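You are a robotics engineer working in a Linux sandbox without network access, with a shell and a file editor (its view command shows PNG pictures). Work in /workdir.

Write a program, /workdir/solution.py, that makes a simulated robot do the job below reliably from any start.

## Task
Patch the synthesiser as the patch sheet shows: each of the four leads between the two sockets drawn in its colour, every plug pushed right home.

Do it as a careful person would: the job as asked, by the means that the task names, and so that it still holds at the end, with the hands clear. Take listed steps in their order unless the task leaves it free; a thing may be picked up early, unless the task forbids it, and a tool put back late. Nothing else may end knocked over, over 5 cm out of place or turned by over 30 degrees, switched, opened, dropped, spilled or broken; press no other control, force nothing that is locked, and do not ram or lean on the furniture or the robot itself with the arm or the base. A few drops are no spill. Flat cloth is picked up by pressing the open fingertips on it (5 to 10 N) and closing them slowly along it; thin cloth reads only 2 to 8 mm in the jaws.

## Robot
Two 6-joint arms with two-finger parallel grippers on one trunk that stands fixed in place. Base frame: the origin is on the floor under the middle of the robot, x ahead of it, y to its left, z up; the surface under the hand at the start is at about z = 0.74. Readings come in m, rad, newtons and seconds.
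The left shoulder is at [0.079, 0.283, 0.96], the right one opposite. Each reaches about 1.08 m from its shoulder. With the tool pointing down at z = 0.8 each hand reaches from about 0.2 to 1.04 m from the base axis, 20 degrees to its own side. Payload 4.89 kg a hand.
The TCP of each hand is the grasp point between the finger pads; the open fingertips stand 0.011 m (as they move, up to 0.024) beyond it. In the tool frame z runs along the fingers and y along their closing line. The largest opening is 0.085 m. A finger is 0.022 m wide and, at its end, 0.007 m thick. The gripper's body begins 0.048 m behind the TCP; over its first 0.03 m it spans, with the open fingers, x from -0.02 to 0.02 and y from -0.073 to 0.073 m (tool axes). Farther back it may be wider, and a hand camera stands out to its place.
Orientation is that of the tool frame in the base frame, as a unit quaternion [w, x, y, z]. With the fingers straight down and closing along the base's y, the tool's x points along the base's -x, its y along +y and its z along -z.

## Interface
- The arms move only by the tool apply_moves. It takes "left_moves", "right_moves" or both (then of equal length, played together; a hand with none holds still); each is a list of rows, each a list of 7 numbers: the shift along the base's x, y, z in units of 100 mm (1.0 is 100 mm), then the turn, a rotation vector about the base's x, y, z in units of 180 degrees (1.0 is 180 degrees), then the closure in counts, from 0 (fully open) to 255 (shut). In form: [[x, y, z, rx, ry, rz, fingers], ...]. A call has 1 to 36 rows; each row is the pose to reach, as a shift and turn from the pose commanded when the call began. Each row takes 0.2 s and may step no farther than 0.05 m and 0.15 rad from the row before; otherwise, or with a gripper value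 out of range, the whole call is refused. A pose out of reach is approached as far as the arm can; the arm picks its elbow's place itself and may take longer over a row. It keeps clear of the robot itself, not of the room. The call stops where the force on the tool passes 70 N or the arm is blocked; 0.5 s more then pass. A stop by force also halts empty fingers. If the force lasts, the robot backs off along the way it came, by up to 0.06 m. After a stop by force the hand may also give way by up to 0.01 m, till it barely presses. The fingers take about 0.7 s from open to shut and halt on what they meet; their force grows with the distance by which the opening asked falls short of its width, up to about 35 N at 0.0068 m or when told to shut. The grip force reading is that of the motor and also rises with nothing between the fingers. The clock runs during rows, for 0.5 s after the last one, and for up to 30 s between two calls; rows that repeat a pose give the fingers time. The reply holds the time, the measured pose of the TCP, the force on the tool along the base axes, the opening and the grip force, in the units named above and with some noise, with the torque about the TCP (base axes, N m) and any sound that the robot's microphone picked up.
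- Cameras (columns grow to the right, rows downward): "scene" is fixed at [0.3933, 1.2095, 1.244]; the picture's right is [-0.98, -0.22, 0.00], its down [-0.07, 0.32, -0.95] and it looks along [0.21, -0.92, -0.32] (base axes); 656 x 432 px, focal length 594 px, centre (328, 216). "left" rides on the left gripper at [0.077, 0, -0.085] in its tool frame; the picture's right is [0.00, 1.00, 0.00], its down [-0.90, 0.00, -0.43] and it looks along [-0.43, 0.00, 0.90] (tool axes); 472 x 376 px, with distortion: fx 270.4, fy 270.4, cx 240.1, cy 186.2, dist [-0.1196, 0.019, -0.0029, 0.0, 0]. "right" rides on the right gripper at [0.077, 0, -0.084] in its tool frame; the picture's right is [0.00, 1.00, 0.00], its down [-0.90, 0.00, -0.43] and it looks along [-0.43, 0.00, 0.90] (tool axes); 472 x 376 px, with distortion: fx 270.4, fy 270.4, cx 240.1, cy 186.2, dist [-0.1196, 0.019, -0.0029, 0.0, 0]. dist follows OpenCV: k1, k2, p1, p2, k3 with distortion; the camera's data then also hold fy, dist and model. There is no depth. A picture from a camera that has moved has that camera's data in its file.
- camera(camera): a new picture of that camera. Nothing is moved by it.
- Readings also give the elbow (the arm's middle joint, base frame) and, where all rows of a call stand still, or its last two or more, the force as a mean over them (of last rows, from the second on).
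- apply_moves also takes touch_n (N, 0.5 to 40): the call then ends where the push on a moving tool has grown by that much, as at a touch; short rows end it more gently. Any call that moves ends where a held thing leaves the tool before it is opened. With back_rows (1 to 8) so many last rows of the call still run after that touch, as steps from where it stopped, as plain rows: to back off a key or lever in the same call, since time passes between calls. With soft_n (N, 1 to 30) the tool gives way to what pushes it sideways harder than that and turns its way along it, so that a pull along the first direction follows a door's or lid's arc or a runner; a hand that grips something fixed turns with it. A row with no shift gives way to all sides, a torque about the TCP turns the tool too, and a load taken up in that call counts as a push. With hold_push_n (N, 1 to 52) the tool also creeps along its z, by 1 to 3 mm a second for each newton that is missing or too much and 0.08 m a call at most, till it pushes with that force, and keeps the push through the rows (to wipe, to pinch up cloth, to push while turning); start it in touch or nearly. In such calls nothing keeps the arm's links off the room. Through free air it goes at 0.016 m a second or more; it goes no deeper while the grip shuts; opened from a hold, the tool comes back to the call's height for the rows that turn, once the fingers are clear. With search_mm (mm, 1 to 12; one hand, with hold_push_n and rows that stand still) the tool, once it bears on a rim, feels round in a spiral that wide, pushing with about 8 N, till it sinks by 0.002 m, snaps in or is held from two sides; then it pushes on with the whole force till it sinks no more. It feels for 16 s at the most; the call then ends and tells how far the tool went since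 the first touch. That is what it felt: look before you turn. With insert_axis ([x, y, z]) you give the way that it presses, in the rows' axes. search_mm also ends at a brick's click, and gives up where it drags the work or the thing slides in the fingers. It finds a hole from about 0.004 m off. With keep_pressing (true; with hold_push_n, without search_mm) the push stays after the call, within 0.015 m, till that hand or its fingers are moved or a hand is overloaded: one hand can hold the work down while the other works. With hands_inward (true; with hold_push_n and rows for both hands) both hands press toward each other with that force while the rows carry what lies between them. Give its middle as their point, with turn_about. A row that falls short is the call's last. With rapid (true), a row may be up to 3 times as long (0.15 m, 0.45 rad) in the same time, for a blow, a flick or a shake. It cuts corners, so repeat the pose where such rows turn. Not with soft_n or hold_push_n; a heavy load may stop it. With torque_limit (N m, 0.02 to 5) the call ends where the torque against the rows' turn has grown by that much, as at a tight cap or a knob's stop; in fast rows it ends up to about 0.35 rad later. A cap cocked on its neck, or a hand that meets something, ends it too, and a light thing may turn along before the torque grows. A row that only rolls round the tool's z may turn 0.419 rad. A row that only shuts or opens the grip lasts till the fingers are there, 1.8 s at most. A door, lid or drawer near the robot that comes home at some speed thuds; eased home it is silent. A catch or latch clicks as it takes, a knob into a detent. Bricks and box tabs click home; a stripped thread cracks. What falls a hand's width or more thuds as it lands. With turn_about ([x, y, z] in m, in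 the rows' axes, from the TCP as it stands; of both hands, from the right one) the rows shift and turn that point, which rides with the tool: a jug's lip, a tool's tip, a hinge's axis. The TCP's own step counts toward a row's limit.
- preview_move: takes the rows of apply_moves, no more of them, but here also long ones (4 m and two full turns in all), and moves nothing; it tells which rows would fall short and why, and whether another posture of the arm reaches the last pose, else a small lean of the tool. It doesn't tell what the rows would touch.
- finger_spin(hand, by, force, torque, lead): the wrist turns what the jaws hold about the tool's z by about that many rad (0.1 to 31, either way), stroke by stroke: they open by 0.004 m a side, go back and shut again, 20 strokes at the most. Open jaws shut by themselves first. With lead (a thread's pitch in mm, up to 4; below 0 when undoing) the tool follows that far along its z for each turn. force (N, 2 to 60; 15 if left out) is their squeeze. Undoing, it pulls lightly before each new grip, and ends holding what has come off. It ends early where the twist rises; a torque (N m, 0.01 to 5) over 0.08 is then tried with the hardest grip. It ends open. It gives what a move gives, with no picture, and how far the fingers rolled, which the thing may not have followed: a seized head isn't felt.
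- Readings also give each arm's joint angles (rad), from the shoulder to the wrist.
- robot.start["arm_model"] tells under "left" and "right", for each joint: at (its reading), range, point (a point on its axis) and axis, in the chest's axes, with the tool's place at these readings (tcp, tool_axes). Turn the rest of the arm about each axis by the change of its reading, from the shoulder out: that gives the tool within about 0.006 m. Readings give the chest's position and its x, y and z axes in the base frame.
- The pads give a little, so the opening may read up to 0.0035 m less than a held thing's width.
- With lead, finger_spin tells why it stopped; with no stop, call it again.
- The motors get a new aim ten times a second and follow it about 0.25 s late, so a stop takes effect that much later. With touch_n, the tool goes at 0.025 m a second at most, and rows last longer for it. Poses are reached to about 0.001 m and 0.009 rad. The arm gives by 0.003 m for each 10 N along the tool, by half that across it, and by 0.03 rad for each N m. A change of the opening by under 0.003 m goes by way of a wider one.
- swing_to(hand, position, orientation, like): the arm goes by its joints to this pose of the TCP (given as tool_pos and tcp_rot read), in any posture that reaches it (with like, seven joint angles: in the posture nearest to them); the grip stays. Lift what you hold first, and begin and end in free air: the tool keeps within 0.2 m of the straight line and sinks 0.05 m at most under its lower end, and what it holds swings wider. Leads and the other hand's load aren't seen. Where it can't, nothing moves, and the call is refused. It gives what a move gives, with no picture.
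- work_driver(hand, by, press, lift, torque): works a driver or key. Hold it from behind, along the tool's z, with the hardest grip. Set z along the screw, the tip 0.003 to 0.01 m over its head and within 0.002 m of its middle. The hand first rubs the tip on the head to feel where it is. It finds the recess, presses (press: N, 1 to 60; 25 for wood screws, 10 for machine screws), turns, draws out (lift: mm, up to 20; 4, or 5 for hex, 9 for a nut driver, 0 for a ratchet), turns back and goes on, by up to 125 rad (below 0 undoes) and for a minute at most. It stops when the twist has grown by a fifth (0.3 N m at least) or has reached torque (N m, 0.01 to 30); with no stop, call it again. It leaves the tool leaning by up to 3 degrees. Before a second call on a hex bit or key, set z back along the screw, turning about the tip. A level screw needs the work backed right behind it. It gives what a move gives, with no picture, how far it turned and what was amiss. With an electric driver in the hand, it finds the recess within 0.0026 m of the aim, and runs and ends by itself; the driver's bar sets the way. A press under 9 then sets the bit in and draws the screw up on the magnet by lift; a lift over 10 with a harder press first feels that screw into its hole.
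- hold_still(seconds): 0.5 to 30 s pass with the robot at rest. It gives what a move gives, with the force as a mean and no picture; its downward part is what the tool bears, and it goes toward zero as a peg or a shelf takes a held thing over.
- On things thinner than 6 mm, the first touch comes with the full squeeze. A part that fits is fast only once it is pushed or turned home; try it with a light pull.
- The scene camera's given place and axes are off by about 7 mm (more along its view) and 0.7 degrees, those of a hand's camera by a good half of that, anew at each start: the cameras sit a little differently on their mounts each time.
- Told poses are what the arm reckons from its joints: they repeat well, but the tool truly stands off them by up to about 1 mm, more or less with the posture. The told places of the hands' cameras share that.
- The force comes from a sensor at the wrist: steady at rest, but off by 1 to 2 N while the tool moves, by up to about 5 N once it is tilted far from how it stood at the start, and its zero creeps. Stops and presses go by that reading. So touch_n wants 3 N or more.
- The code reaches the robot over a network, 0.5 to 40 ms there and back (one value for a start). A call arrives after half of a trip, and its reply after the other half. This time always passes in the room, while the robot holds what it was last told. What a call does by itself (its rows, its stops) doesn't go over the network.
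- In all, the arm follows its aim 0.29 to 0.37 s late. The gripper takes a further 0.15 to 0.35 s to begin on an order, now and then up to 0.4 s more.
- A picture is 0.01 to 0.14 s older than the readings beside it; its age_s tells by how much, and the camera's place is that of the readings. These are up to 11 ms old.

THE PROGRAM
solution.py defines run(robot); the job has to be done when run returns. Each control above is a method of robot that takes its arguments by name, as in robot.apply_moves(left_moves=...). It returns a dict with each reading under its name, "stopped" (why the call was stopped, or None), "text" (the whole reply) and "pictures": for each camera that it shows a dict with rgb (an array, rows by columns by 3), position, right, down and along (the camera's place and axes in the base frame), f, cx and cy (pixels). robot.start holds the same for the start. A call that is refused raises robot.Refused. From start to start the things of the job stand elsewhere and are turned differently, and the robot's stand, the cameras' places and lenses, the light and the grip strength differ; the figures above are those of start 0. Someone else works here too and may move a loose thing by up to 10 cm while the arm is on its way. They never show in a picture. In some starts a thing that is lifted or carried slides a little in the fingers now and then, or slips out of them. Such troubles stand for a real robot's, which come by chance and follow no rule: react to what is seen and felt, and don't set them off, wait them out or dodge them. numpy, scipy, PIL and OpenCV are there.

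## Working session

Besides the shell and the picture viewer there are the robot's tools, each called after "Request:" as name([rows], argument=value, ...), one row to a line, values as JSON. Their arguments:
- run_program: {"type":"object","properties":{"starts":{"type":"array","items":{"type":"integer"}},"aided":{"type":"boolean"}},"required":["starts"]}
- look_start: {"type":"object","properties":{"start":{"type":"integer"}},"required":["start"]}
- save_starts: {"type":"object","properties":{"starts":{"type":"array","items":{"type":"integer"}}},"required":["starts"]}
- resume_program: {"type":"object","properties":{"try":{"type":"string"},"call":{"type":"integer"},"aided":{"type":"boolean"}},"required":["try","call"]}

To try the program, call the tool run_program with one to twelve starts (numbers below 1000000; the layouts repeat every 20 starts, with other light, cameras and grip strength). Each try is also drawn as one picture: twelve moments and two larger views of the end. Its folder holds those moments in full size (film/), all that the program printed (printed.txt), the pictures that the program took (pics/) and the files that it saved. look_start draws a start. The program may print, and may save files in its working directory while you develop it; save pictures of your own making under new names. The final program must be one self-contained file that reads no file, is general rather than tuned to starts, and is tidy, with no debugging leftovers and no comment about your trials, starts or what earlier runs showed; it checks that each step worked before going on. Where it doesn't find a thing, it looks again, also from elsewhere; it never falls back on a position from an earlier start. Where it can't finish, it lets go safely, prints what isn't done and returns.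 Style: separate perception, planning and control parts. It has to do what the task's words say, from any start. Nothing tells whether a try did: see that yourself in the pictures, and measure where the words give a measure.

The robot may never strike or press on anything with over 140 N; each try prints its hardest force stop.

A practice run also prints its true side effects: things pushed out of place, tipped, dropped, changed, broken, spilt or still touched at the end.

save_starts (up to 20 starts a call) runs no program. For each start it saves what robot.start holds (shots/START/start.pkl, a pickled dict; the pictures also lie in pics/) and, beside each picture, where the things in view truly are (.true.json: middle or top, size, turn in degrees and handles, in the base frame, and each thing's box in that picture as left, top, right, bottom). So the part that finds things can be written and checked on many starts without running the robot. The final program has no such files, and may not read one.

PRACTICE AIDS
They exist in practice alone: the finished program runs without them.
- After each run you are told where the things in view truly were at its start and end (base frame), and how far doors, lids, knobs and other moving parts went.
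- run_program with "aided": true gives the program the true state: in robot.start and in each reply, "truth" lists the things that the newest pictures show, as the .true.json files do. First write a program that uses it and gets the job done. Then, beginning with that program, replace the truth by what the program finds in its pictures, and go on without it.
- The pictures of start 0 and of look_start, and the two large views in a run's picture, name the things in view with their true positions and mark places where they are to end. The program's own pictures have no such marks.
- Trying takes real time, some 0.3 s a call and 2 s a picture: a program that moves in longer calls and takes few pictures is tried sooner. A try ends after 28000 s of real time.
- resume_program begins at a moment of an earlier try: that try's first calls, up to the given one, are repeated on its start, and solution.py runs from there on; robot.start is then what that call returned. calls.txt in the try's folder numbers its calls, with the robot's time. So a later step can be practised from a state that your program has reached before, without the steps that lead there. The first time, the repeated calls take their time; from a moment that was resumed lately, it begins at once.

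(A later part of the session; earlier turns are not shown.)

Request:
run_program(starts=[40,41,43,45,46,47,49,52,53,55,56,57], aided=true)

```text
start 40: the program ran to its end; ended at 828 s after 401 calls; force stops 0; side effects: none; picture: runs/009_start40/film.png
truly, at the start (base frame, m): blue patch lead middle [0.543, 0.331, 0.743]; blue jack plug middle [0.65, 0.326, 0.747], turned 73.0 degrees; blue jack plug middle [0.634, 0.274, 0.747], turned 73.0 degrees; yellow patch lead middle [0.564, 0.158, 0.745]; yellow jack plug middle [0.656, 0.217, 0.747], turned 111.0 degrees; yellow jack plug middle [0.671, 0.165, 0.747], turned 107.0 degrees; green patch lead middle [0.585, 0.092, 0.743]; green jack plug middle [0.692, 0.102, 0.747], turned 81.0 degrees; green jack plug middle [0.683, 0.048, 0.747], turned 81.0 degrees; red patch lead middle [0.532, -0.001, 0.743]; red jack plug middle [0.638, -0.023, 0.747], turned 64.0 degrees; red jack plug middle [0.614, -0.072, 0.747], turned 64.0 degrees; synthesiser gain knob middle [0.833, -0.045, 0.822], turned to 135.0 degrees (shut 0.0, open 270.0); synthesiser decay knob middle [0.832, 0.012, 0.822], turned to 135.0 degrees (shut 0.0, open 270.0); synthesiser peak knob middle [0.831, 0.061, 0.822], turned to 135.0 degrees (shut 0.0, open 270.0); synthesiser cutoff knob middle [0.831, 0.115, 0.822], turned to 135.0 degrees (shut 0.0, open 270.0)
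truly, at the end (base frame, m): blue patch lead middle [0.658, 0.007, 0.758]; blue jack plug middle [0.759, 0.049, 0.774], turned 91.0 degrees; blue jack plug middle [0.76, -0.027, 0.774], turned 91.0 degrees; yellow patch lead middle [0.666, 0.181, 0.756]; yellow jack plug middle [0.756, 0.277, 0.774], turned 91.0 degrees; yellow jack plug middle [0.759, 0.087, 0.774], turned 91.0 degrees; green patch lead middle [0.658, -0.029, 0.758]; green jack plug middle [0.76, 0.011, 0.774], turned 91.0 degrees; green jack plug middle [0.761, -0.065, 0.774], turned 91.0 degrees; red patch lead middle [0.656, 0.163, 0.757]; red jack plug middle [0.757, 0.201, 0.774], turned 91.0 degrees; red jack plug middle [0.758, 0.125, 0.774], turned 91.0 degrees
truly, parts that move: synthesiser gain knob turns from 0 (shut) to 270 (open) degrees: 135 at the start, 135 to 135 on the way, 135 at the end; synthesiser decay knob turns from 0 (shut) to 270 (open) degrees: 135 at the start, 135 to 135 on the way, 135 at the end; synthesiser peak knob turns from 0 (shut) to 270 (open) degrees: 135 at the start, 135 to 135 on the way, 135 at the end; synthesiser cutoff knob turns from 0 (shut) to 270 (open) degrees: 135 at the start, 135 to 135 on the way, 135 at the end; synthesiser shape knob turns from 0 (shut) to 270 (open) degrees: 135 at the start, 135 to 135 on the way, 135 at the end; synthesiser tune knob turns from 0 (shut) to 270 (open) degrees: 135 at the start, 135 to 135 on the way, 135 at the end; synthesiser rate knob turns from 0 (shut) to 270 (open) degrees: 135 at the start, 135 to 135 on the way, 135 at the end
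All four leads are patched and pushed home.

start 41: the program ran to its end; ended at 864 s after 438 calls; force stops 0; side effects: none; picture: runs/009_start41/film.png
truly, at the start (base frame, m): blue patch lead middle [0.51, 0.254, 0.743]; blue jack plug middle [0.617, 0.261, 0.747], turned 80.0 degrees; blue jack plug middle [0.607, 0.208, 0.747], turned 80.0 degrees; yellow patch lead middle [0.497, 0.074, 0.745]; yellow jack plug middle [0.592, 0.124, 0.747], turned 104.0 degrees; yellow jack plug middle [0.604, 0.072, 0.747], turned 103.0 degrees; green patch lead middle [0.537, 0.032, 0.743]; green jack plug middle [0.642, 0.009, 0.747], turned 63.0 degrees; green jack plug middle [0.617, -0.039, 0.747], turned 63.0 degrees; red patch lead middle [0.533, -0.194, 0.743]; red jack plug middle [0.626, -0.141, 0.747], turned 106.0 degrees; red jack plug middle [0.64, -0.192, 0.747], turned 106.0 degrees; synthesiser gain knob middle [0.777, -0.132, 0.822], turned to 135.0 degrees (shut 0.0, open 270.0); synthesiser decay knob middle [0.777, -0.075, 0.822], turned to 135.0 degrees (shut 0.0, open 270.0); synthesiser peak knob middle [0.777, -0.025, 0.822], turned to 135.0 degrees (shut 0.0, open 270.0); synthesiser rate knob middle [0.777, 0.191, 0.822], turned to 135.0 degrees (shut 0.0, open 270.0)
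truly, at the end (base frame, m): blue patch lead middle [0.603, -0.075, 0.757]; blue jack plug middle [0.704, -0.037, 0.774], turned 90.0 degrees; blue jack plug middle [0.704, -0.113, 0.774], turned 90.0 degrees; yellow patch lead middle [0.614, 0.096, 0.756]; yellow jack plug middle [0.704, 0.191, 0.774], turned 91.0 degrees; yellow jack plug middle [0.704, 0.001, 0.774], turned 90.0 degrees; green patch lead middle [0.602, -0.113, 0.758]; green jack plug middle [0.704, -0.075, 0.774], turned 90.0 degrees; green jack plug middle [0.704, -0.151, 0.774], turned 90.0 degrees; red patch lead middle [0.602, 0.08, 0.757]; red jack plug middle [0.704, 0.115, 0.774], turned 90.0 degrees; red jack plug middle [0.704, 0.039, 0.774], turned 90.0 degrees
truly, parts that move: synthesiser gain knob turns from 0 (shut) to 270 (open) degrees: 135 at the start, 135 to 135 on the way, 135 at the end; synthesiser decay knob turns from 0 (shut) to 270 (open) degrees: 135 at the start, 135 to 135 on the way, 135 at the end; synthesiser peak knob turns from 0 (shut) to 270 (open) degrees: 135 at the start, 135 to 135 on the way, 135 at the end; synthesiser rate knob turns from 0 (shut) to 270 (open) degrees: 135 at the start, 135 to 135 on the way, 135 at the end; synthesiser tune knob turns from 0 (shut) to 270 (open) degrees: 135 at the start, 135 to 135 on the way, 135 at the end; synthesiser shape knob turns from 0 (shut) to 270 (open) degrees: 135 at the start, 135 to 135 on the way, 135 at the end; synthesiser cutoff knob turns from 0 (shut) to 270 (open) degrees: 135 at the start, 135 to 135 on the way, 135 at the end
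All four leads are patched and pushed home.

start 43: the program ran to its end; ended at 917 s after 453 calls; force stops 0; side effects: none; picture: runs/009_start43/film.png
truly, at the start (base frame, m): blue patch lead middle [0.586, 0.147, 0.743]; blue jack plug middle [0.691, 0.125, 0.747], turned 64.0 degrees; blue jack plug middle [0.667, 0.077, 0.747], turned 64.0 degrees; yellow patch lead middle [0.63, -0.013, 0.743]; yellow jack plug middle [0.732, 0.02, 0.747], turned 94.0 degrees; yellow jack plug middle [0.736, -0.034, 0.747], turned 94.0 degrees; green patch lead middle [0.632, -0.109, 0.746]; green jack plug middle [0.74, -0.08, 0.747], turned 91.0 degrees; green jack plug middle [0.731, -0.135, 0.747], turned 93.0 degrees; red patch lead middle [0.622, -0.19, 0.745]; red jack plug middle [0.724, -0.202, 0.747], turned 67.0 degrees; red jack plug middle [0.716, -0.246, 0.747], turned 74.0 degrees; synthesiser rate knob middle [0.888, 0.12, 0.822], turned to 135.0 degrees (shut 0.0, open 270.0); synthesiser tune knob middle [0.886, 0.063, 0.822], turned to 135.0 degrees (shut 0.0, open 270.0); synthesiser shape knob middle [0.883, 0.006, 0.822], turned to 135.0 degrees (shut 0.0, open 270.0); synthesiser gain knob middle [0.874, -0.203, 0.822], turned to 135.0 degrees (shut 0.0, open 270.0)
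truly, at the end (base frame, m): blue patch lead middle [0.703, -0.14, 0.757]; blue jack plug middle [0.806, -0.105, 0.774], turned 88.0 degrees; blue jack plug middle [0.802, -0.181, 0.774], turned 87.0 degrees; yellow patch lead middle [0.721, 0.031, 0.756]; yellow jack plug middle [0.816, 0.123, 0.774], turned 88.0 degrees; yellow jack plug middle [0.807, -0.066, 0.774], turned 87.0 degrees; green patch lead middle [0.701, -0.177, 0.76]; green jack plug middle [0.801, -0.219, 0.774], turned -93.0 degrees; green jack plug middle [0.804, -0.143, 0.774], turned -93.0 degrees; red patch lead middle [0.709, 0.014, 0.756]; red jack plug middle [0.812, 0.047, 0.774], turned 87.0 degrees; red jack plug middle [0.809, -0.029, 0.774], turned 88.0 degrees
truly, parts that move: synthesiser rate knob turns from 0 (shut) to 270 (open) degrees: 135 at the start, 135 to 135 on the way, 135 at the end; synthesiser tune knob turns from 0 (shut) to 270 (open) degrees: 135 at the start, 135 to 135 on the way, 135 at the end; synthesiser shape knob turns from 0 (shut) to 270 (open) degrees: 135 at the start, 135 to 135 on the way, 135 at the end; synthesiser gain knob turns from 0 (shut) to 270 (open) degrees: 135 at the start, 135 to 135 on the way, 135 at the end; synthesiser cutoff knob turns from 0 (shut) to 270 (open) degrees: 135 at the start, 135 to 135 on the way, 135 at the end; synthesiser peak knob turns from 0 (shut) to 270 (open) degrees: 135 at the start, 135 to 135 on the way, 135 at the end; synthesiser decay knob turns from 0 (shut) to 270 (open) degrees: 135 at the start, 135 to 135 on the way, 135 at the end
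All four leads are patched and pushed home.

start 45: the program ran to its end; ended at 721 s after 350 calls; force stops 0; side effects: none; picture: runs/009_start45/film.png
truly, at the start (base frame, m): blue patch lead middle [0.467, 0.13, 0.743]; blue jack plug middle [0.573, 0.144, 0.747], turned 83.0 degrees; blue jack plug middle [0.567, 0.09, 0.747], turned 83.0 degrees; yellow patch lead middle [0.524, 0.015, 0.743]; yellow jack plug middle [0.626, 0.049, 0.747], turned 95.0 degrees; yellow jack plug middle [0.63, -0.005, 0.747], turned 95.0 degrees; green patch lead middle [0.536, -0.152, 0.743]; green jack plug middle [0.62, -0.084, 0.747], turned 115.0 degrees; green jack plug middle [0.642, -0.133, 0.747], turned 114.0 degrees; red patch lead middle [0.479, -0.24, 0.743]; red jack plug middle [0.577, -0.193, 0.747], turned 102.0 degrees; red jack plug middle [0.585, -0.243, 0.747], turned 103.0 degrees; synthesiser rate knob middle [0.769, 0.165, 0.822], turned to 135.0 degrees (shut 0.0, open 270.0); synthesiser tune knob middle [0.771, 0.108, 0.822], turned to 135.0 degrees (shut 0.0, open 270.0); synthesiser shape knob middle [0.773, 0.051, 0.822], turned to 135.0 degrees (shut 0.0, open 270.0); synthesiser cutoff knob middle [0.775, 0.002, 0.822], turned to 135.0 degrees (shut 0.0, open 270.0)
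truly, at the end (base frame, m): blue patch lead middle [0.604, -0.104, 0.758]; blue jack plug middle [0.704, -0.065, 0.774], turned 92.0 degrees; blue jack plug middle [0.707, -0.141, 0.774], turned 92.0 degrees; yellow patch lead middle [0.609, 0.063, 0.756]; yellow jack plug middle [0.697, 0.163, 0.774], turned 92.0 degrees; yellow jack plug middle [0.703, -0.027, 0.774], turned 91.0 degrees; green patch lead middle [0.605, -0.145, 0.757]; green jack plug middle [0.706, -0.103, 0.774], turned 92.0 degrees; green jack plug middle [0.708, -0.179, 0.774], turned 92.0 degrees; red patch lead middle [0.599, 0.049, 0.757]; red jack plug middle [0.699, 0.087, 0.774], turned 92.0 degrees; red jack plug middle [0.702, 0.011, 0.774], turned 92.0 degrees
truly, parts that move: synthesiser rate knob turns from 0 (shut) to 270 (open) degrees: 135 at the start, 135 to 135 on the way, 135 at the end; synthesiser tune knob turns from 0 (shut) to 270 (open) degrees: 135 at the start, 135 to 135 on the way, 135 at the end; synthesiser shape knob turns from 0 (shut) to 270 (open) degrees: 135 at the start, 135 to 135 on the way, 135 at the end; synthesiser cutoff knob turns from 0 (shut) to 270 (open) degrees: 135 at the start, 135 to 135 on the way, 135 at the end; synthesiser peak knob turns from 0 (shut) to 270 (open) degrees: 135 at the start, 135 to 135 on the way, 135 at the end; synthesiser decay knob turns from 0 (shut) to 270 (open) degrees: 135 at the start, 135 to 135 on the way, 135 at the end; synthesiser gain knob turns from 0 (shut) to 270 (open) degrees: 135 at the start, 135 to 135 on the way, 135 at the end
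All four leads are patched and pushed home.

start 46: the program ran to its end; ended at 898 s after 427 calls; force stops 0; side effects: none; picture: runs/009_start46/film.png
truly, at the start (base frame, m): blue patch lead middle [0.602, 0.134, 0.743]; blue jack plug middle [0.709, 0.128, 0.747], turned 73.0 degrees; blue jack plug middle [0.693, 0.077, 0.747], turned 73.0 degrees; yellow patch lead middle [0.632, -0.033, 0.743]; yellow jack plug middle [0.733, 0.005, 0.747], turned 96.0 degrees; yellow jack plug middle [0.739, -0.049, 0.747], turned 96.0 degrees; green patch lead middle [0.614, -0.2, 0.745]; green jack plug middle [0.693, -0.129, 0.747], turned 117.0 degrees; green jack plug middle [0.719, -0.177, 0.747], turned 117.0 degrees; red patch lead middle [0.61, -0.245, 0.744]; red jack plug middle [0.717, -0.237, 0.747], turned 79.0 degrees; red jack plug middle [0.708, -0.291, 0.747], turned 79.0 degrees; synthesiser gain knob middle [0.874, -0.213, 0.822], turned to 135.0 degrees (shut 0.0, open 270.0); synthesiser rate knob middle [0.881, 0.11, 0.822], turned to 135.0 degrees (shut 0.0, open 270.0); synthesiser decay knob middle [0.875, -0.156, 0.822], turned to 135.0 degrees (shut 0.0, open 270.0); synthesiser tune knob middle [0.88, 0.053, 0.822], turned to 135.0 degrees (shut 0.0, open 270.0)
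truly, at the end (base frame, m): blue patch lead middle [0.701, -0.149, 0.758]; blue jack plug middle [0.804, -0.117, 0.774], turned 89.0 degrees; blue jack plug middle [0.802, -0.192, 0.774], turned 89.0 degrees; yellow patch lead middle [0.716, 0.017, 0.756]; yellow jack plug middle [0.809, 0.111, 0.774], turned 89.0 degrees; yellow jack plug middle [0.804, -0.078, 0.774], turned 88.0 degrees; green patch lead middle [0.7, -0.193, 0.76]; green jack plug middle [0.801, -0.231, 0.774], turned -91.0 degrees; green jack plug middle [0.803, -0.155, 0.774], turned -91.0 degrees; red patch lead middle [0.704, 0.004, 0.757]; red jack plug middle [0.807, 0.035, 0.774], turned 89.0 degrees; red jack plug middle [0.805, -0.041, 0.774], turned 89.0 degrees
truly, parts that move: synthesiser gain knob turns from 0 (shut) to 270 (open) degrees: 135 at the start, 135 to 135 on the way, 135 at the end; synthesiser rate knob turns from 0 (shut) to 270 (open) degrees: 135 at the start, 135 to 135 on the way, 135 at the end; synthesiser decay knob turns from 0 (shut) to 270 (open) degrees: 135 at the start, 135 to 135 on the way, 135 at the end; synthesiser tune knob turns from 0 (shut) to 270 (open) degrees: 135 at the start, 135 to 135 on the way, 135 at the end; synthesiser shape knob turns from 0 (shut) to 270 (open) degrees: 135 at the start, 135 to 135 on the way, 135 at the end; synthesiser cutoff knob turns from 0 (shut) to 270 (open) degrees: 135 at the start, 135 to 135 on the way, 135 at the end; synthesiser peak knob turns from 0 (shut) to 270 (open) degrees: 135 at the start, 135 to 135 on the way, 135 at the end
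All four leads are patched and pushed home.

start 47: the program ran to its end; ended at 960 s after 523 calls; force stops 0; side effects: none; picture: runs/009_start47/film.png
truly, at the start (base frame, m): blue patch lead middle [0.658, 0.382, 0.743]; blue jack plug middle [0.763, 0.402, 0.747], turned 87.0 degrees; blue jack plug middle [0.76, 0.348, 0.747], turned 87.0 degrees; yellow patch lead middle [0.554, 0.186, 0.743]; yellow jack plug middle [0.655, 0.223, 0.747], turned 96.0 degrees; yellow jack plug middle [0.66, 0.169, 0.747], turned 96.0 degrees; green patch lead middle [0.59, 0.105, 0.743]; green jack plug middle [0.697, 0.119, 0.747], turned 83.0 degrees; green jack plug middle [0.69, 0.065, 0.747], turned 83.0 degrees; red patch lead middle [0.568, -0.058, 0.743]; red jack plug middle [0.674, -0.039, 0.747], turned 85.0 degrees; red jack plug middle [0.67, -0.093, 0.747], turned 85.0 degrees; synthesiser gain knob middle [0.828, -0.048, 0.822], turned to 135.0 degrees (shut 0.0, open 270.0); synthesiser decay knob middle [0.826, 0.009, 0.822], turned to 135.0 degrees (shut 0.0, open 270.0); synthesiser peak knob middle [0.824, 0.058, 0.822], turned to 135.0 degrees (shut 0.0, open 270.0); synthesiser cutoff knob middle [0.823, 0.111, 0.822], turned to 135.0 degrees (shut 0.0, open 270.0)
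truly, at the end (base frame, m): blue patch lead middle [0.652, 0.002, 0.757]; blue jack plug middle [0.752, 0.044, 0.774], turned 92.0 degrees; blue jack plug middle [0.755, -0.032, 0.774], turned 92.0 degrees; yellow patch lead middle [0.657, 0.174, 0.757]; yellow jack plug middle [0.745, 0.272, 0.774], turned 92.0 degrees; yellow jack plug middle [0.751, 0.082, 0.774], turned 92.0 degrees; green patch lead middle [0.653, -0.035, 0.757]; green jack plug middle [0.754, 0.006, 0.774], turned 92.0 degrees; green jack plug middle [0.756, -0.07, 0.774], turned 92.0 degrees; red patch lead middle [0.647, 0.156, 0.757]; red jack plug middle [0.748, 0.196, 0.774], turned 92.0 degrees; red jack plug middle [0.75, 0.12, 0.774], turned 92.0 degrees
truly, parts that move: synthesiser gain knob turns from 0 (shut) to 270 (open) degrees: 135 at the start, 135 to 135 on the way, 135 at the end; synthesiser decay knob turns from 0 (shut) to 270 (open) degrees: 135 at the start, 135 to 135 on the way, 135 at the end; synthesiser peak knob turns from 0 (shut) to 270 (open) degrees: 135 at the start, 135 to 135 on the way, 135 at the end; synthesiser cutoff knob turns from 0 (shut) to 270 (open) degrees: 135 at the start, 135 to 135 on the way, 135 at the end; synthesiser rate knob turns from 0 (shut) to 270 (open) degrees: 135 at the start, 135 to 135 on the way, 135 at the end; synthesiser tune knob turns from 0 (shut) to 270 (open) degrees: 135 at the start, 135 to 135 on the way, 135 at the end; synthesiser shape knob turns from 0 (shut) to 270 (open) degrees: 135 at the start, 135 to 135 on the way, 135 at the end
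All four leads are patched and pushed home.

start 49: the program ran to its end; ended at 728 s after 373 calls; force stops 0; side effects: none; picture: runs/009_start49/film.png
truly, at the start (base frame, m): blue patch lead middle [0.518, 0.146, 0.743]; blue jack plug middle [0.609, 0.203, 0.747], turned 108.0 degrees; blue jack plug middle [0.625, 0.151, 0.747], turned 108.0 degrees; yellow patch lead middle [0.507, -0.021, 0.743]; yellow jack plug middle [0.601, 0.029, 0.747], turned 104.0 degrees; yellow jack plug middle [0.614, -0.023, 0.747], turned 104.0 degrees; green patch lead middle [0.51, -0.105, 0.743]; green jack plug middle [0.611, -0.068, 0.747], turned 97.0 degrees; green jack plug middle [0.612, -0.104, 0.747], turned 106.0 degrees; red patch lead middle [0.514, -0.197, 0.743]; red jack plug middle [0.618, -0.174, 0.747], turned 90.0 degrees; red jack plug middle [0.619, -0.216, 0.747], turned 92.0 degrees; synthesiser rate knob middle [0.776, 0.179, 0.822], turned to 135.0 degrees (shut 0.0, open 270.0); synthesiser tune knob middle [0.776, 0.122, 0.822], turned to 135.0 degrees (shut 0.0, open 270.0); synthesiser shape knob middle [0.776, 0.065, 0.822], turned to 135.0 degrees (shut 0.0, open 270.0); synthesiser gain knob middle [0.777, -0.144, 0.822], turned to 135.0 degrees (shut 0.0, open 270.0)
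truly, at the end (base frame, m): blue patch lead middle [0.603, -0.091, 0.757]; blue jack plug middle [0.704, -0.049, 0.774], turned 90.0 degrees; blue jack plug middle [0.704, -0.125, 0.774], turned 90.0 degrees; yellow patch lead middle [0.612, 0.082, 0.758]; yellow jack plug middle [0.704, 0.179, 0.774], turned 90.0 degrees; yellow jack plug middle [0.704, -0.011, 0.774], turned 90.0 degrees; green patch lead middle [0.602, -0.125, 0.757]; green jack plug middle [0.704, -0.087, 0.774], turned 90.0 degrees; green jack plug middle [0.704, -0.163, 0.774], turned 90.0 degrees; red patch lead middle [0.602, 0.065, 0.758]; red jack plug middle [0.704, 0.103, 0.774], turned 90.0 degrees; red jack plug middle [0.704, 0.027, 0.774], turned 90.0 degrees
truly, parts that move: synthesiser rate knob turns from 0 (shut) to 270 (open) degrees: 135 at the start, 135 to 135 on the way, 135 at the end; synthesiser tune knob turns from 0 (shut) to 270 (open) degrees: 135 at the start, 135 to 135 on the way, 135 at the end; synthesiser shape knob turns from 0 (shut) to 270 (open) degrees: 135 at the start, 135 to 135 on the way, 135 at the end; synthesiser gain knob turns from 0 (shut) to 270 (open) degrees: 135 at the start, 135 to 135 on the way, 135 at the end; synthesiser cutoff knob turns from 0 (shut) to 270 (open) degrees: 135 at the start, 135 to 135 on the way, 135 at the end; synthesiser peak knob turns from 0 (shut) to 270 (open) degrees: 135 at the start, 135 to 135 on the way, 135 at the end; synthesiser decay knob turns from 0 (shut) to 270 (open) degrees: 135 at the start, 135 to 135 on the way, 135 at the end
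All four leads are patched and pushed home.

start 52: the program ran to its end; ended at 633 s after 326 calls; force stops 0; side effects: none; picture: runs/009_start52/film.png
truly, at the start (base frame, m): blue patch lead middle [0.624, 0.299, 0.743]; blue jack plug middle [0.731, 0.308, 0.747], turned 80.0 degrees; blue jack plug middle [0.722, 0.254, 0.747], turned 80.0 degrees; yellow patch lead middle [0.632, 0.097, 0.743]; yellow jack plug middle [0.713, 0.168, 0.747], turned 117.0 degrees; yellow jack plug middle [0.737, 0.12, 0.747], turned 117.0 degrees; green patch lead middle [0.631, -0.046, 0.743]; green jack plug middle [0.718, 0.016, 0.747], turned 111.0 degrees; green jack plug middle [0.738, -0.034, 0.747], turned 113.0 degrees; red patch lead middle [0.568, -0.138, 0.743]; red jack plug middle [0.646, -0.062, 0.747], turned 122.0 degrees; red jack plug middle [0.674, -0.117, 0.747], turned 115.0 degrees; synthesiser gain knob middle [0.877, -0.066, 0.822], turned to 135.0 degrees (shut 0.0, open 270.0); synthesiser decay knob middle [0.879, -0.009, 0.822], turned to 135.0 degrees (shut 0.0, open 270.0); synthesiser rate knob middle [0.889, 0.257, 0.822], turned to 135.0 degrees (shut 0.0, open 270.0); synthesiser tune knob middle [0.887, 0.2, 0.822], turned to 135.0 degrees (shut 0.0, open 270.0)
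truly, at the end (base frame, m): blue patch lead middle [0.705, -0.004, 0.758]; blue jack plug middle [0.808, 0.032, 0.774], turned 88.0 degrees; blue jack plug middle [0.805, -0.044, 0.774], turned 88.0 degrees; yellow patch lead middle [0.722, 0.167, 0.756]; yellow jack plug middle [0.816, 0.259, 0.774], turned 88.0 degrees; yellow jack plug middle [0.809, 0.07, 0.774], turned 87.0 degrees; green patch lead middle [0.703, -0.04, 0.758]; green jack plug middle [0.806, -0.006, 0.774], turned 88.0 degrees; green jack plug middle [0.804, -0.082, 0.774], turned 88.0 degrees; red patch lead middle [0.71, 0.151, 0.758]; red jack plug middle [0.813, 0.184, 0.774], turned 88.0 degrees; red jack plug middle [0.81, 0.108, 0.774], turned 88.0 degrees
truly, parts that move: synthesiser gain knob turns from 0 (shut) to 270 (open) degrees: 135 at the start, 135 to 135 on the way, 135 at the end; synthesiser decay knob turns from 0 (shut) to 270 (open) degrees: 135 at the start, 135 to 135 on the way, 135 at the end; synthesiser rate knob turns from 0 (shut) to 270 (open) degrees: 135 at the start, 135 to 135 on the way, 135 at the end; synthesiser tune knob turns from 0 (shut) to 270 (open) degrees: 135 at the start, 135 to 135 on the way, 135 at the end; synthesiser shape knob turns from 0 (shut) to 270 (open) degrees: 135 at the start, 135 to 135 on the way, 135 at the end; synthesiser cutoff knob turns from 0 (shut) to 270 (open) degrees: 135 at the start, 135 to 135 on the way, 135 at the end; synthesiser peak knob turns from 0 (shut) to 270 (open) degrees: 135 at the start, 135 to 135 on the way, 135 at the end
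All four leads are patched and pushed home.

start 53: the program ran to its end; ended at 748 s after 367 calls; force stops 0; side effects: none; picture: runs/009_start53/film.png
truly, at the start (base frame, m): blue patch lead middle [0.581, 0.27, 0.743]; blue jack plug middle [0.684, 0.24, 0.747], turned 59.0 degrees; blue jack plug middle [0.656, 0.194, 0.747], turned 59.0 degrees; yellow patch lead middle [0.505, 0.03, 0.743]; yellow jack plug middle [0.594, 0.091, 0.747], turned 110.0 degrees; yellow jack plug middle [0.612, 0.04, 0.747], turned 110.0 degrees; green patch lead middle [0.532, -0.063, 0.743]; green jack plug middle [0.635, -0.031, 0.747], turned 93.0 degrees; green jack plug middle [0.637, -0.085, 0.747], turned 93.0 degrees; red patch lead middle [0.486, -0.185, 0.743]; red jack plug middle [0.587, -0.148, 0.747], turned 96.0 degrees; red jack plug middle [0.592, -0.202, 0.747], turned 96.0 degrees; synthesiser gain knob middle [0.776, -0.179, 0.822], turned to 135.0 degrees (shut 0.0, open 270.0); synthesiser decay knob middle [0.776, -0.122, 0.822], turned to 135.0 degrees (shut 0.0, open 270.0); synthesiser rate knob middle [0.778, 0.144, 0.822], turned to 135.0 degrees (shut 0.0, open 270.0); synthesiser peak knob middle [0.776, -0.072, 0.822], turned to 135.0 degrees (shut 0.0, open 270.0)
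truly, at the end (base frame, m): blue patch lead middle [0.602, -0.122, 0.758]; blue jack plug middle [0.704, -0.083, 0.774], turned 90.0 degrees; blue jack plug middle [0.703, -0.159, 0.774], turned 90.0 degrees; yellow patch lead middle [0.613, 0.05, 0.756]; yellow jack plug middle [0.705, 0.145, 0.774], turned 90.0 degrees; yellow jack plug middle [0.704, -0.045, 0.774], turned 89.0 degrees; green patch lead middle [0.601, -0.158, 0.757]; green jack plug middle [0.703, -0.121, 0.774], turned 90.0 degrees; green jack plug middle [0.703, -0.197, 0.774], turned 90.0 degrees; red patch lead middle [0.603, 0.034, 0.757]; red jack plug middle [0.705, 0.069, 0.774], turned 90.0 degrees; red jack plug middle [0.704, -0.007, 0.774], turned 90.0 degrees
truly, parts that move: synthesiser gain knob turns from 0 (shut) to 270 (open) degrees: 135 at the start, 135 to 135 on the way, 135 at the end; synthesiser decay knob turns from 0 (shut) to 270 (open) degrees: 135 at the start, 135 to 135 on the way, 135 at the end; synthesiser rate knob turns from 0 (shut) to 270 (open) degrees: 135 at the start, 135 to 135 on the way, 135 at the end; synthesiser peak knob turns from 0 (shut) to 270 (open) degrees: 135 at the start, 135 to 135 on the way, 135 at the end; synthesiser tune knob turns from 0 (shut) to 270 (open) degrees: 135 at the start, 135 to 135 on the way, 135 at the end; synthesiser shape knob turns from 0 (shut) to 270 (open) degrees: 135 at the start, 135 to 135 on the way, 135 at the end; synthesiser cutoff knob turns from 0 (shut) to 270 (open) degrees: 135 at the start, 135 to 135 on the way, 135 at the end
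All four leads are patched and pushed home.

start 55: the program ran to its end; ended at 820 s after 437 calls; force stops 0; side effects: none; picture: runs/009_start55/film.png
truly, at the start (base frame, m): blue patch lead middle [0.49, 0.222, 0.743]; blue jack plug middle [0.595, 0.248, 0.747], turned 89.0 degrees; blue jack plug middle [0.594, 0.194, 0.747], turned 89.0 degrees; yellow patch lead middle [0.495, 0.048, 0.743]; yellow jack plug middle [0.593, 0.089, 0.747], turned 100.0 degrees; yellow jack plug middle [0.602, 0.037, 0.747], turned 97.0 degrees; green patch lead middle [0.488, -0.024, 0.745]; green jack plug middle [0.593, -0.018, 0.747], turned 81.0 degrees; green jack plug middle [0.588, -0.065, 0.747], turned 80.0 degrees; red patch lead middle [0.46, -0.129, 0.743]; red jack plug middle [0.565, -0.11, 0.747], turned 86.0 degrees; red jack plug middle [0.562, -0.163, 0.747], turned 86.0 degrees; synthesiser rate knob middle [0.764, 0.212, 0.822], turned to 135.0 degrees (shut 0.0, open 270.0); synthesiser tune knob middle [0.766, 0.155, 0.822], turned to 135.0 degrees (shut 0.0, open 270.0); synthesiser shape knob middle [0.767, 0.098, 0.822], turned to 135.0 degrees (shut 0.0, open 270.0); synthesiser gain knob middle [0.772, -0.111, 0.822], turned to 135.0 degrees (shut 0.0, open 270.0)
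truly, at the end (base frame, m): blue patch lead middle [0.597, -0.06, 0.757]; blue jack plug middle [0.697, -0.018, 0.774], turned 91.0 degrees; blue jack plug middle [0.699, -0.094, 0.774], turned 91.0 degrees; yellow patch lead middle [0.603, 0.111, 0.756]; yellow jack plug middle [0.692, 0.21, 0.774], turned 92.0 degrees; yellow jack plug middle [0.697, 0.02, 0.774], turned 91.0 degrees; green patch lead middle [0.597, -0.097, 0.757]; green jack plug middle [0.698, -0.056, 0.774], turned 91.0 degrees; green jack plug middle [0.7, -0.132, 0.774], turned 92.0 degrees; red patch lead middle [0.593, 0.096, 0.757]; red jack plug middle [0.694, 0.134, 0.774], turned 91.0 degrees; red jack plug middle [0.696, 0.058, 0.774], turned 91.0 degrees
truly, parts that move: synthesiser rate knob turns from 0 (shut) to 270 (open) degrees: 135 at the start, 135 to 135 on the way, 135 at the end; synthesiser tune knob turns from 0 (shut) to 270 (open) degrees: 135 at the start, 135 to 135 on the way, 135 at the end; synthesiser shape knob turns from 0 (shut) to 270 (open) degrees: 135 at the start, 135 to 135 on the way, 135 at the end; synthesiser gain knob turns from 0 (shut) to 270 (open) degrees: 135 at the start, 135 to 135 on the way, 135 at the end; synthesiser cutoff knob turns from 0 (shut) to 270 (open) degrees: 135 at the start, 135 to 135 on the way, 135 at the end; synthesiser peak knob turns from 0 (shut) to 270 (open) degrees: 135 at the start, 135 to 135 on the way, 135 at the end; synthesiser decay knob turns from 0 (shut) to 270 (open) degrees: 135 at the start, 135 to 135 on the way, 135 at the end
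All four leads are patched and pushed home.

start 56: the program ran to its end; ended at 630 s after 324 calls; force stops 0; side effects: none; picture: runs/009_start56/film.png
truly, at the start (base frame, m): blue patch lead middle [0.491, 0.256, 0.743]; blue jack plug middle [0.593, 0.224, 0.747], turned 58.0 degrees; blue jack plug middle [0.565, 0.178, 0.747], turned 58.0 degrees; yellow patch lead middle [0.557, 0.034, 0.743]; yellow jack plug middle [0.651, 0.085, 0.747], turned 104.0 degrees; yellow jack plug middle [0.664, 0.033, 0.747], turned 104.0 degrees; green patch lead middle [0.493, -0.051, 0.743]; green jack plug middle [0.608, -0.033, 0.747], turned 85.0 degrees; green jack plug middle [0.583, -0.097, 0.747], turned 85.0 degrees; red patch lead middle [0.53, -0.131, 0.745]; red jack plug middle [0.635, -0.151, 0.747], turned 65.0 degrees; red jack plug middle [0.614, -0.199, 0.747], turned 65.0 degrees; synthesiser rate knob middle [0.784, 0.191, 0.822], turned to 135.0 degrees (shut 0.0, open 270.0); synthesiser tune knob middle [0.784, 0.134, 0.822], turned to 135.0 degrees (shut 0.0, open 270.0); synthesiser shape knob middle [0.784, 0.077, 0.822], turned to 135.0 degrees (shut 0.0, open 270.0); synthesiser gain knob middle [0.786, -0.132, 0.822], turned to 135.0 degrees (shut 0.0, open 270.0)
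truly, at the end (base frame, m): blue patch lead middle [0.611, -0.078, 0.759]; blue jack plug middle [0.713, -0.037, 0.774], turned 91.0 degrees; blue jack plug middle [0.713, -0.113, 0.774], turned 91.0 degrees; yellow patch lead middle [0.621, 0.094, 0.756]; yellow jack plug middle [0.711, 0.191, 0.774], turned 91.0 degrees; yellow jack plug middle [0.712, 0.001, 0.774], turned 90.0 degrees; green patch lead middle [0.611, -0.113, 0.758]; green jack plug middle [0.713, -0.075, 0.774], turned 90.0 degrees; green jack plug middle [0.714, -0.151, 0.774], turned 90.0 degrees; red patch lead middle [0.61, 0.076, 0.758]; red jack plug middle [0.712, 0.115, 0.774], turned 90.0 degrees; red jack plug middle [0.712, 0.039, 0.774], turned 90.0 degrees
truly, parts that move: synthesiser rate knob turns from 0 (shut) to 270 (open) degrees: 135 at the start, 135 to 135 on the way, 135 at the end; synthesiser tune knob turns from 0 (shut) to 270 (open) degrees: 135 at the start, 135 to 135 on the way, 135 at the end; synthesiser shape knob turns from 0 (shut) to 270 (open) degrees: 135 at the start, 135 to 135 on the way, 135 at the end; synthesiser gain knob turns from 0 (shut) to 270 (open) degrees: 135 at the start, 135 to 135 on the way, 135 at the end; synthesiser cutoff knob turns from 0 (shut) to 270 (open) degrees: 135 at the start, 135 to 135 on the way, 135 at the end; synthesiser peak knob turns from 0 (shut) to 270 (open) degrees: 135 at the start, 135 to 135 on the way, 135 at the end; synthesiser decay knob turns from 0 (shut) to 270 (open) degrees: 135 at the start, 135 to 135 on the way, 135 at the end
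All four leads are patched and pushed home.

start 57: the program ran to its end; ended at 828 s after 395 calls; force stops 0; side effects: none; picture: runs/009_start57/film.png
truly, at the start (base frame, m): blue patch lead middle [0.516, 0.223, 0.743]; blue jack plug middle [0.622, 0.235, 0.747], turned 82.0 degrees; blue jack plug middle [0.615, 0.182, 0.747], turned 83.0 degrees; yellow patch lead middle [0.506, 0.057, 0.745]; yellow jack plug middle [0.6, 0.123, 0.747], turned 115.0 degrees; yellow jack plug middle [0.607, 0.065, 0.747], turned 111.0 degrees; green patch lead middle [0.531, 0.003, 0.743]; green jack plug middle [0.638, 0.008, 0.747], turned 79.0 degrees; green jack plug middle [0.627, -0.045, 0.747], turned 77.0 degrees; red patch lead middle [0.506, -0.144, 0.743]; red jack plug middle [0.611, -0.121, 0.747], turned 88.0 degrees; red jack plug middle [0.609, -0.174, 0.747], turned 88.0 degrees; synthesiser gain knob middle [0.765, -0.168, 0.822], turned to 135.0 degrees (shut 0.0, open 270.0); synthesiser decay knob middle [0.768, -0.112, 0.822], turned to 135.0 degrees (shut 0.0, open 270.0); synthesiser peak knob middle [0.771, -0.062, 0.822], turned to 135.0 degrees (shut 0.0, open 270.0); synthesiser cutoff knob middle [0.774, -0.009, 0.822], turned to 135.0 degrees (shut 0.0, open 270.0)
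truly, at the end (base frame, m): blue patch lead middle [0.594, -0.103, 0.758]; blue jack plug middle [0.698, -0.069, 0.774], turned 87.0 degrees; blue jack plug middle [0.694, -0.145, 0.774], turned 87.0 degrees; yellow patch lead middle [0.615, 0.069, 0.756]; yellow jack plug middle [0.711, 0.158, 0.774], turned 87.0 degrees; yellow jack plug middle [0.7, -0.031, 0.774], turned 86.0 degrees; green patch lead middle [0.592, -0.14, 0.758]; green jack plug middle [0.696, -0.107, 0.774], turned 87.0 degrees; green jack plug middle [0.691, -0.183, 0.774], turned 87.0 degrees; red patch lead middle [0.604, 0.053, 0.757]; red jack plug middle [0.707, 0.082, 0.774], turned 87.0 degrees; red jack plug middle [0.703, 0.007, 0.774], turned 87.0 degrees
truly, parts that move: synthesiser gain knob turns from 0 (shut) to 270 (open) degrees: 135 at the start, 135 to 135 on the way, 135 at the end; synthesiser decay knob turns from 0 (shut) to 270 (open) degrees: 135 at the start, 135 to 135 on the way, 135 at the end; synthesiser peak knob turns from 0 (shut) to 270 (open) degrees: 135 at the start, 135 to 135 on the way, 135 at the end; synthesiser cutoff knob turns from 0 (shut) to 270 (open) degrees: 135 at the start, 135 to 135 on the way, 135 at the end; synthesiser rate knob turns from 0 (shut) to 270 (open) degrees: 135 at the start, 135 to 135 on the way, 135 at the end; synthesiser tune knob turns from 0 (shut) to 270 (open) degrees: 135 at the start, 135 to 135 on the way, 135 at the end; synthesiser shape knob turns from 0 (shut) to 270 (open) degrees: 135 at the start, 135 to 135 on the way, 135 at the end
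All four leads are patched and pushed home.
```

```bash
cd /workdir && python dev/tr.py '009_*' > tmp/tr9.txt; wc tmp/tr9.txt; grep -E '^==|!!|stop|REGRIP|HOOK|nopanel|END|reach|DRAW|heard|Push|Shif|None' tmp/tr9.txt | sed 's/\[stop set_down [0-9]N\]//' | grep -E '^==|!!|stop|REGRIP|HOOK|nopanel|END|reach|DRAW|heard|Push|Shif|None' | cut -c1-210 | head -70
```

```text
  178  3257 13669 tmp/tr9.txt
== 009_start40
 20 Conn g 9 [ 0.09 -0.05] -10  (z0 t90 e 0.4 0.6 -0) [stop close_on 0N] held 0.0 0.4 -1.0 (z-0.2 t91)* 13 15
 25 Conn g 7 [ 0.08 -0.02] 50  (z0 t90 e 0.4 0.2 0) [stop close_on 1N] held 1.0 0.5 -0.5 (z-0.0 t90)* 13 16
 45 Conn b 8 [ 0.25 -0.15] -5  (z0 t90 e 0.1 -0.1 -0) [stop close_on 1N] held 0.1 0.6 -1.4 (z-0.5 t90)* 13 14 17
 55 Push y 5 [ 0.02 -0.02] 2  13 18 21 25
 END {0: -0.7, 2: -0.5, 4: 0.1, 5: 0.1, 6: -0.1, 7: 0.1, 8: -0.1, 9: -0.2}
== 009_start41
 40 Conn y 5 [0.18 0.07] -75  (z0 t90 e -0.0 0.4 -0) held 1.7 1.2 0.7 (z-0.3 t94) [stop advance_to 1N] 14 17 16 16 15 16 16 17 16 17 17*
 60 Push y 5 [ 0.02 -0.02] 1  14 18 20 20 23
 63 Push b 8 [ 0.02 -0.13] 1  13 17 19 22 24
 END {0: -2.2, 2: 0.3, 4: 0.5, 5: 0.5, 6: 0.8, 7: -3.5, 8: 0.7, 9: 0.4}
== 009_start43
 15 Carr g 0 [ 0.14 -0.16] 10 ->[ 0.2  -0.16] (z0 t90 e -0.1 1.9 0) [stop close_on 1N]
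 25 Conn g 9 [ 0.18 -0.25] -95  (z0 t90 e -1.7 -0.2 0) held 1.4 0.7 -1.1 (z-0.2 t90) [advance_to heard: snap] 14 18
 55 Conn r 2 [0.19 0.15] 80  (z0 t87 e 0.5 -1.1 -1) [stop close_on 0N] held 2.7 0.1 -1.8 (z0.5 t86) [stop advance_to 1N] [stop enter 2N] REGRIP [stop advance_to 4N]* 15 18
 75 Push g 7 [ 0.02 -0.1 ] -2  14 17 20 22 24
 END {0: -0.1, 2: -0.3, 4: -0.2, 5: -0.1, 6: -0.1, 7: -0.1, 8: -4.7, 9: 0.3}
== 009_start45
 END {0: -0.2, 2: -0.4, 4: -0.3, 5: -0.0, 6: -0.2, 7: -0.1, 8: 0.2, 9: -0.0}
== 009_start46
 55 Conn r 4 [ 0.18 -0.01] -75  (z1 t84 e -0.2 -0.4 1) held 0.5 0.9 -2.5 (z-0.0 t85) [stop advance_to 1N] [stop enter 1N] REGRIP [stop advance_to 6N]* 16
 END {0: -0.3, 2: -1.0, 4: 0.1, 5: 0.2, 6: 0.1, 7: -0.0, 8: -0.2, 9: -0.0}
== 009_start47
 15 Conn g 9 [ 0.08 -0.03] -5  (z0 t90 e 0.4 0.6 -0) [stop close_on 0N] held -0.5 0.3 -1.5 (z0.5 t90)* 15
 35 Carr b 0 [-0.   0.3] 0 ->[ 0.25 -0.08] (z0 t90 e 0.1 -0.3 -1) [stop close_on 1N]
 50 Push b 8 [ 0.02 -0.13] 2  13 17 20 20 24
 58 Conn r 2 [0.25 0.11] 5  (z0 t89 e 0.5 -0.0 0) [stop close_on 0N] held 0.4 0.4 -0.6 (z0.2 t90)* 14 18
 63 Push g 7 [ 0.02 -0.1 ] 2  13 17 20 24
 66 Push g 7 [ 0.02 -0.1 ] 2  15 19 21 24
 69 Push b 6 [ 0.02 -0.06] 2  14 17 20 23
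 72 Push y 5 [ 0.02 -0.02] 2  14 18 20 23
 75 Push b 6 [ 0.02 -0.06] 2  14 17 21 21 24
 78 Push y 5 [ 0.02 -0.02] 3  13 17 17 20 24
 81 Push g 9 [ 0.02 -0.17] 3  14 17 21 24
 END {0: -0.5, 2: -0.1, 4: -0.0, 5: 0.1, 6: -0.1, 7: -0.2, 8: 0.2, 9: -0.1}
== 009_start49
 30 Conn g 9 [ 0.11 -0.11] 15  (z0 t90 e -0.6 -0.3 -0) held 0.6 0.7 -0.9 (z-0.1 t91) [advance_to heard: snap] 15 18
 65 Push y 5 [ 0.02 -0.02] 1  14 16 17 19 22 23
 END {0: -0.3, 2: -0.3, 4: -0.2, 5: 0.2, 6: -0.1, 7: -0.1, 8: 0.1, 9: -0.1}
== 009_start52
 55 Conn b 6 [ 0.17 -0.03] 70  (z0 t86 e 0.5 -0.4 -1) held 1.7 0.8 -0.3 (z-0.2 t93) [stop advance_to 3N] [stop enter 1N] REGRIP [advance_to heard: snap] 14 18
 END {0: -0.7, 2: -0.2, 4: -0.0, 5: 0.1, 6: -0.0, 7: -4.9, 8: -0.3, 9: 0.0}
== 009_start53
 55 Conn b 8 [ 0.25 -0.15] -5  (z0 t90 e 0.1 -0.4 -0) held 0.3 -0.3 -0.2 (z0.9 t94) [stop advance_to 2N] [stop enter 1N] REGRIP [stop advance_to 3N]* 14 18
 END {0: -0.3, 2: -0.6, 4: -0.2, 5: -0.2, 6: -0.1, 7: 0.1, 8: 0.0, 9: 0.1}
== 009_start55
 45 Push y 5 [ 0.02 -0.02] 2  14 18 18 22 24
 63 Push g 9 [ 0.02 -0.17] 2  16 20 22 22 24
 71 Push y 5 [ 0.02 -0.02] 2  13 16 19 22 24
 74 Push g 9 [ 0.02 -0.17] 2  14 18 18 22 24
 END {0: -0.5, 2: -0.5, 4: -0.1, 5: 0.0, 6: -0.1, 7: 0.2, 8: -0.2, 9: -4.9}
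== 009_start56
 END {0: 0.1, 2: -0.3, 4: -0.8, 5: 0.2, 6: -0.0, 7: 0.1, 8: 0.1, 9: -5.5}
== 009_start57
 10 Carr r 0 [ 0.1  -0.11] 0 ->[ 0.25 -0.26] (z0 t90 e -0.1 0.9 0) [stop close_on 0N]
 25 Conn g 7 [ 0.08 -0.01] 50  (z0 t90 e 0.2 0.7 1) [stop close_on 1N] held -1.1 1.2 -1.1 (z0.2 t91)* 15
 35 Conn y 0 [0.25 0.16] 0  (z0 t88 e 0.7 1.3 1) [stop close_on 1N] held 0.2 0.5 -1.3 (z-0.0 t88) 15 15 15 15 15 REGRIP* 17
 55 Carr r 1 [ 0.26 -0.34] -10 ->[0.25 0.12] (z0 t90 e -0.6 0.3 -0) [stop close_on 1N]
 END {0: -0.1, 2: -0.5, 4: -0.1, 5: -0.0, 6: 0.0, 7: 0.1, 8: 0.0, 9: -0.1}
```

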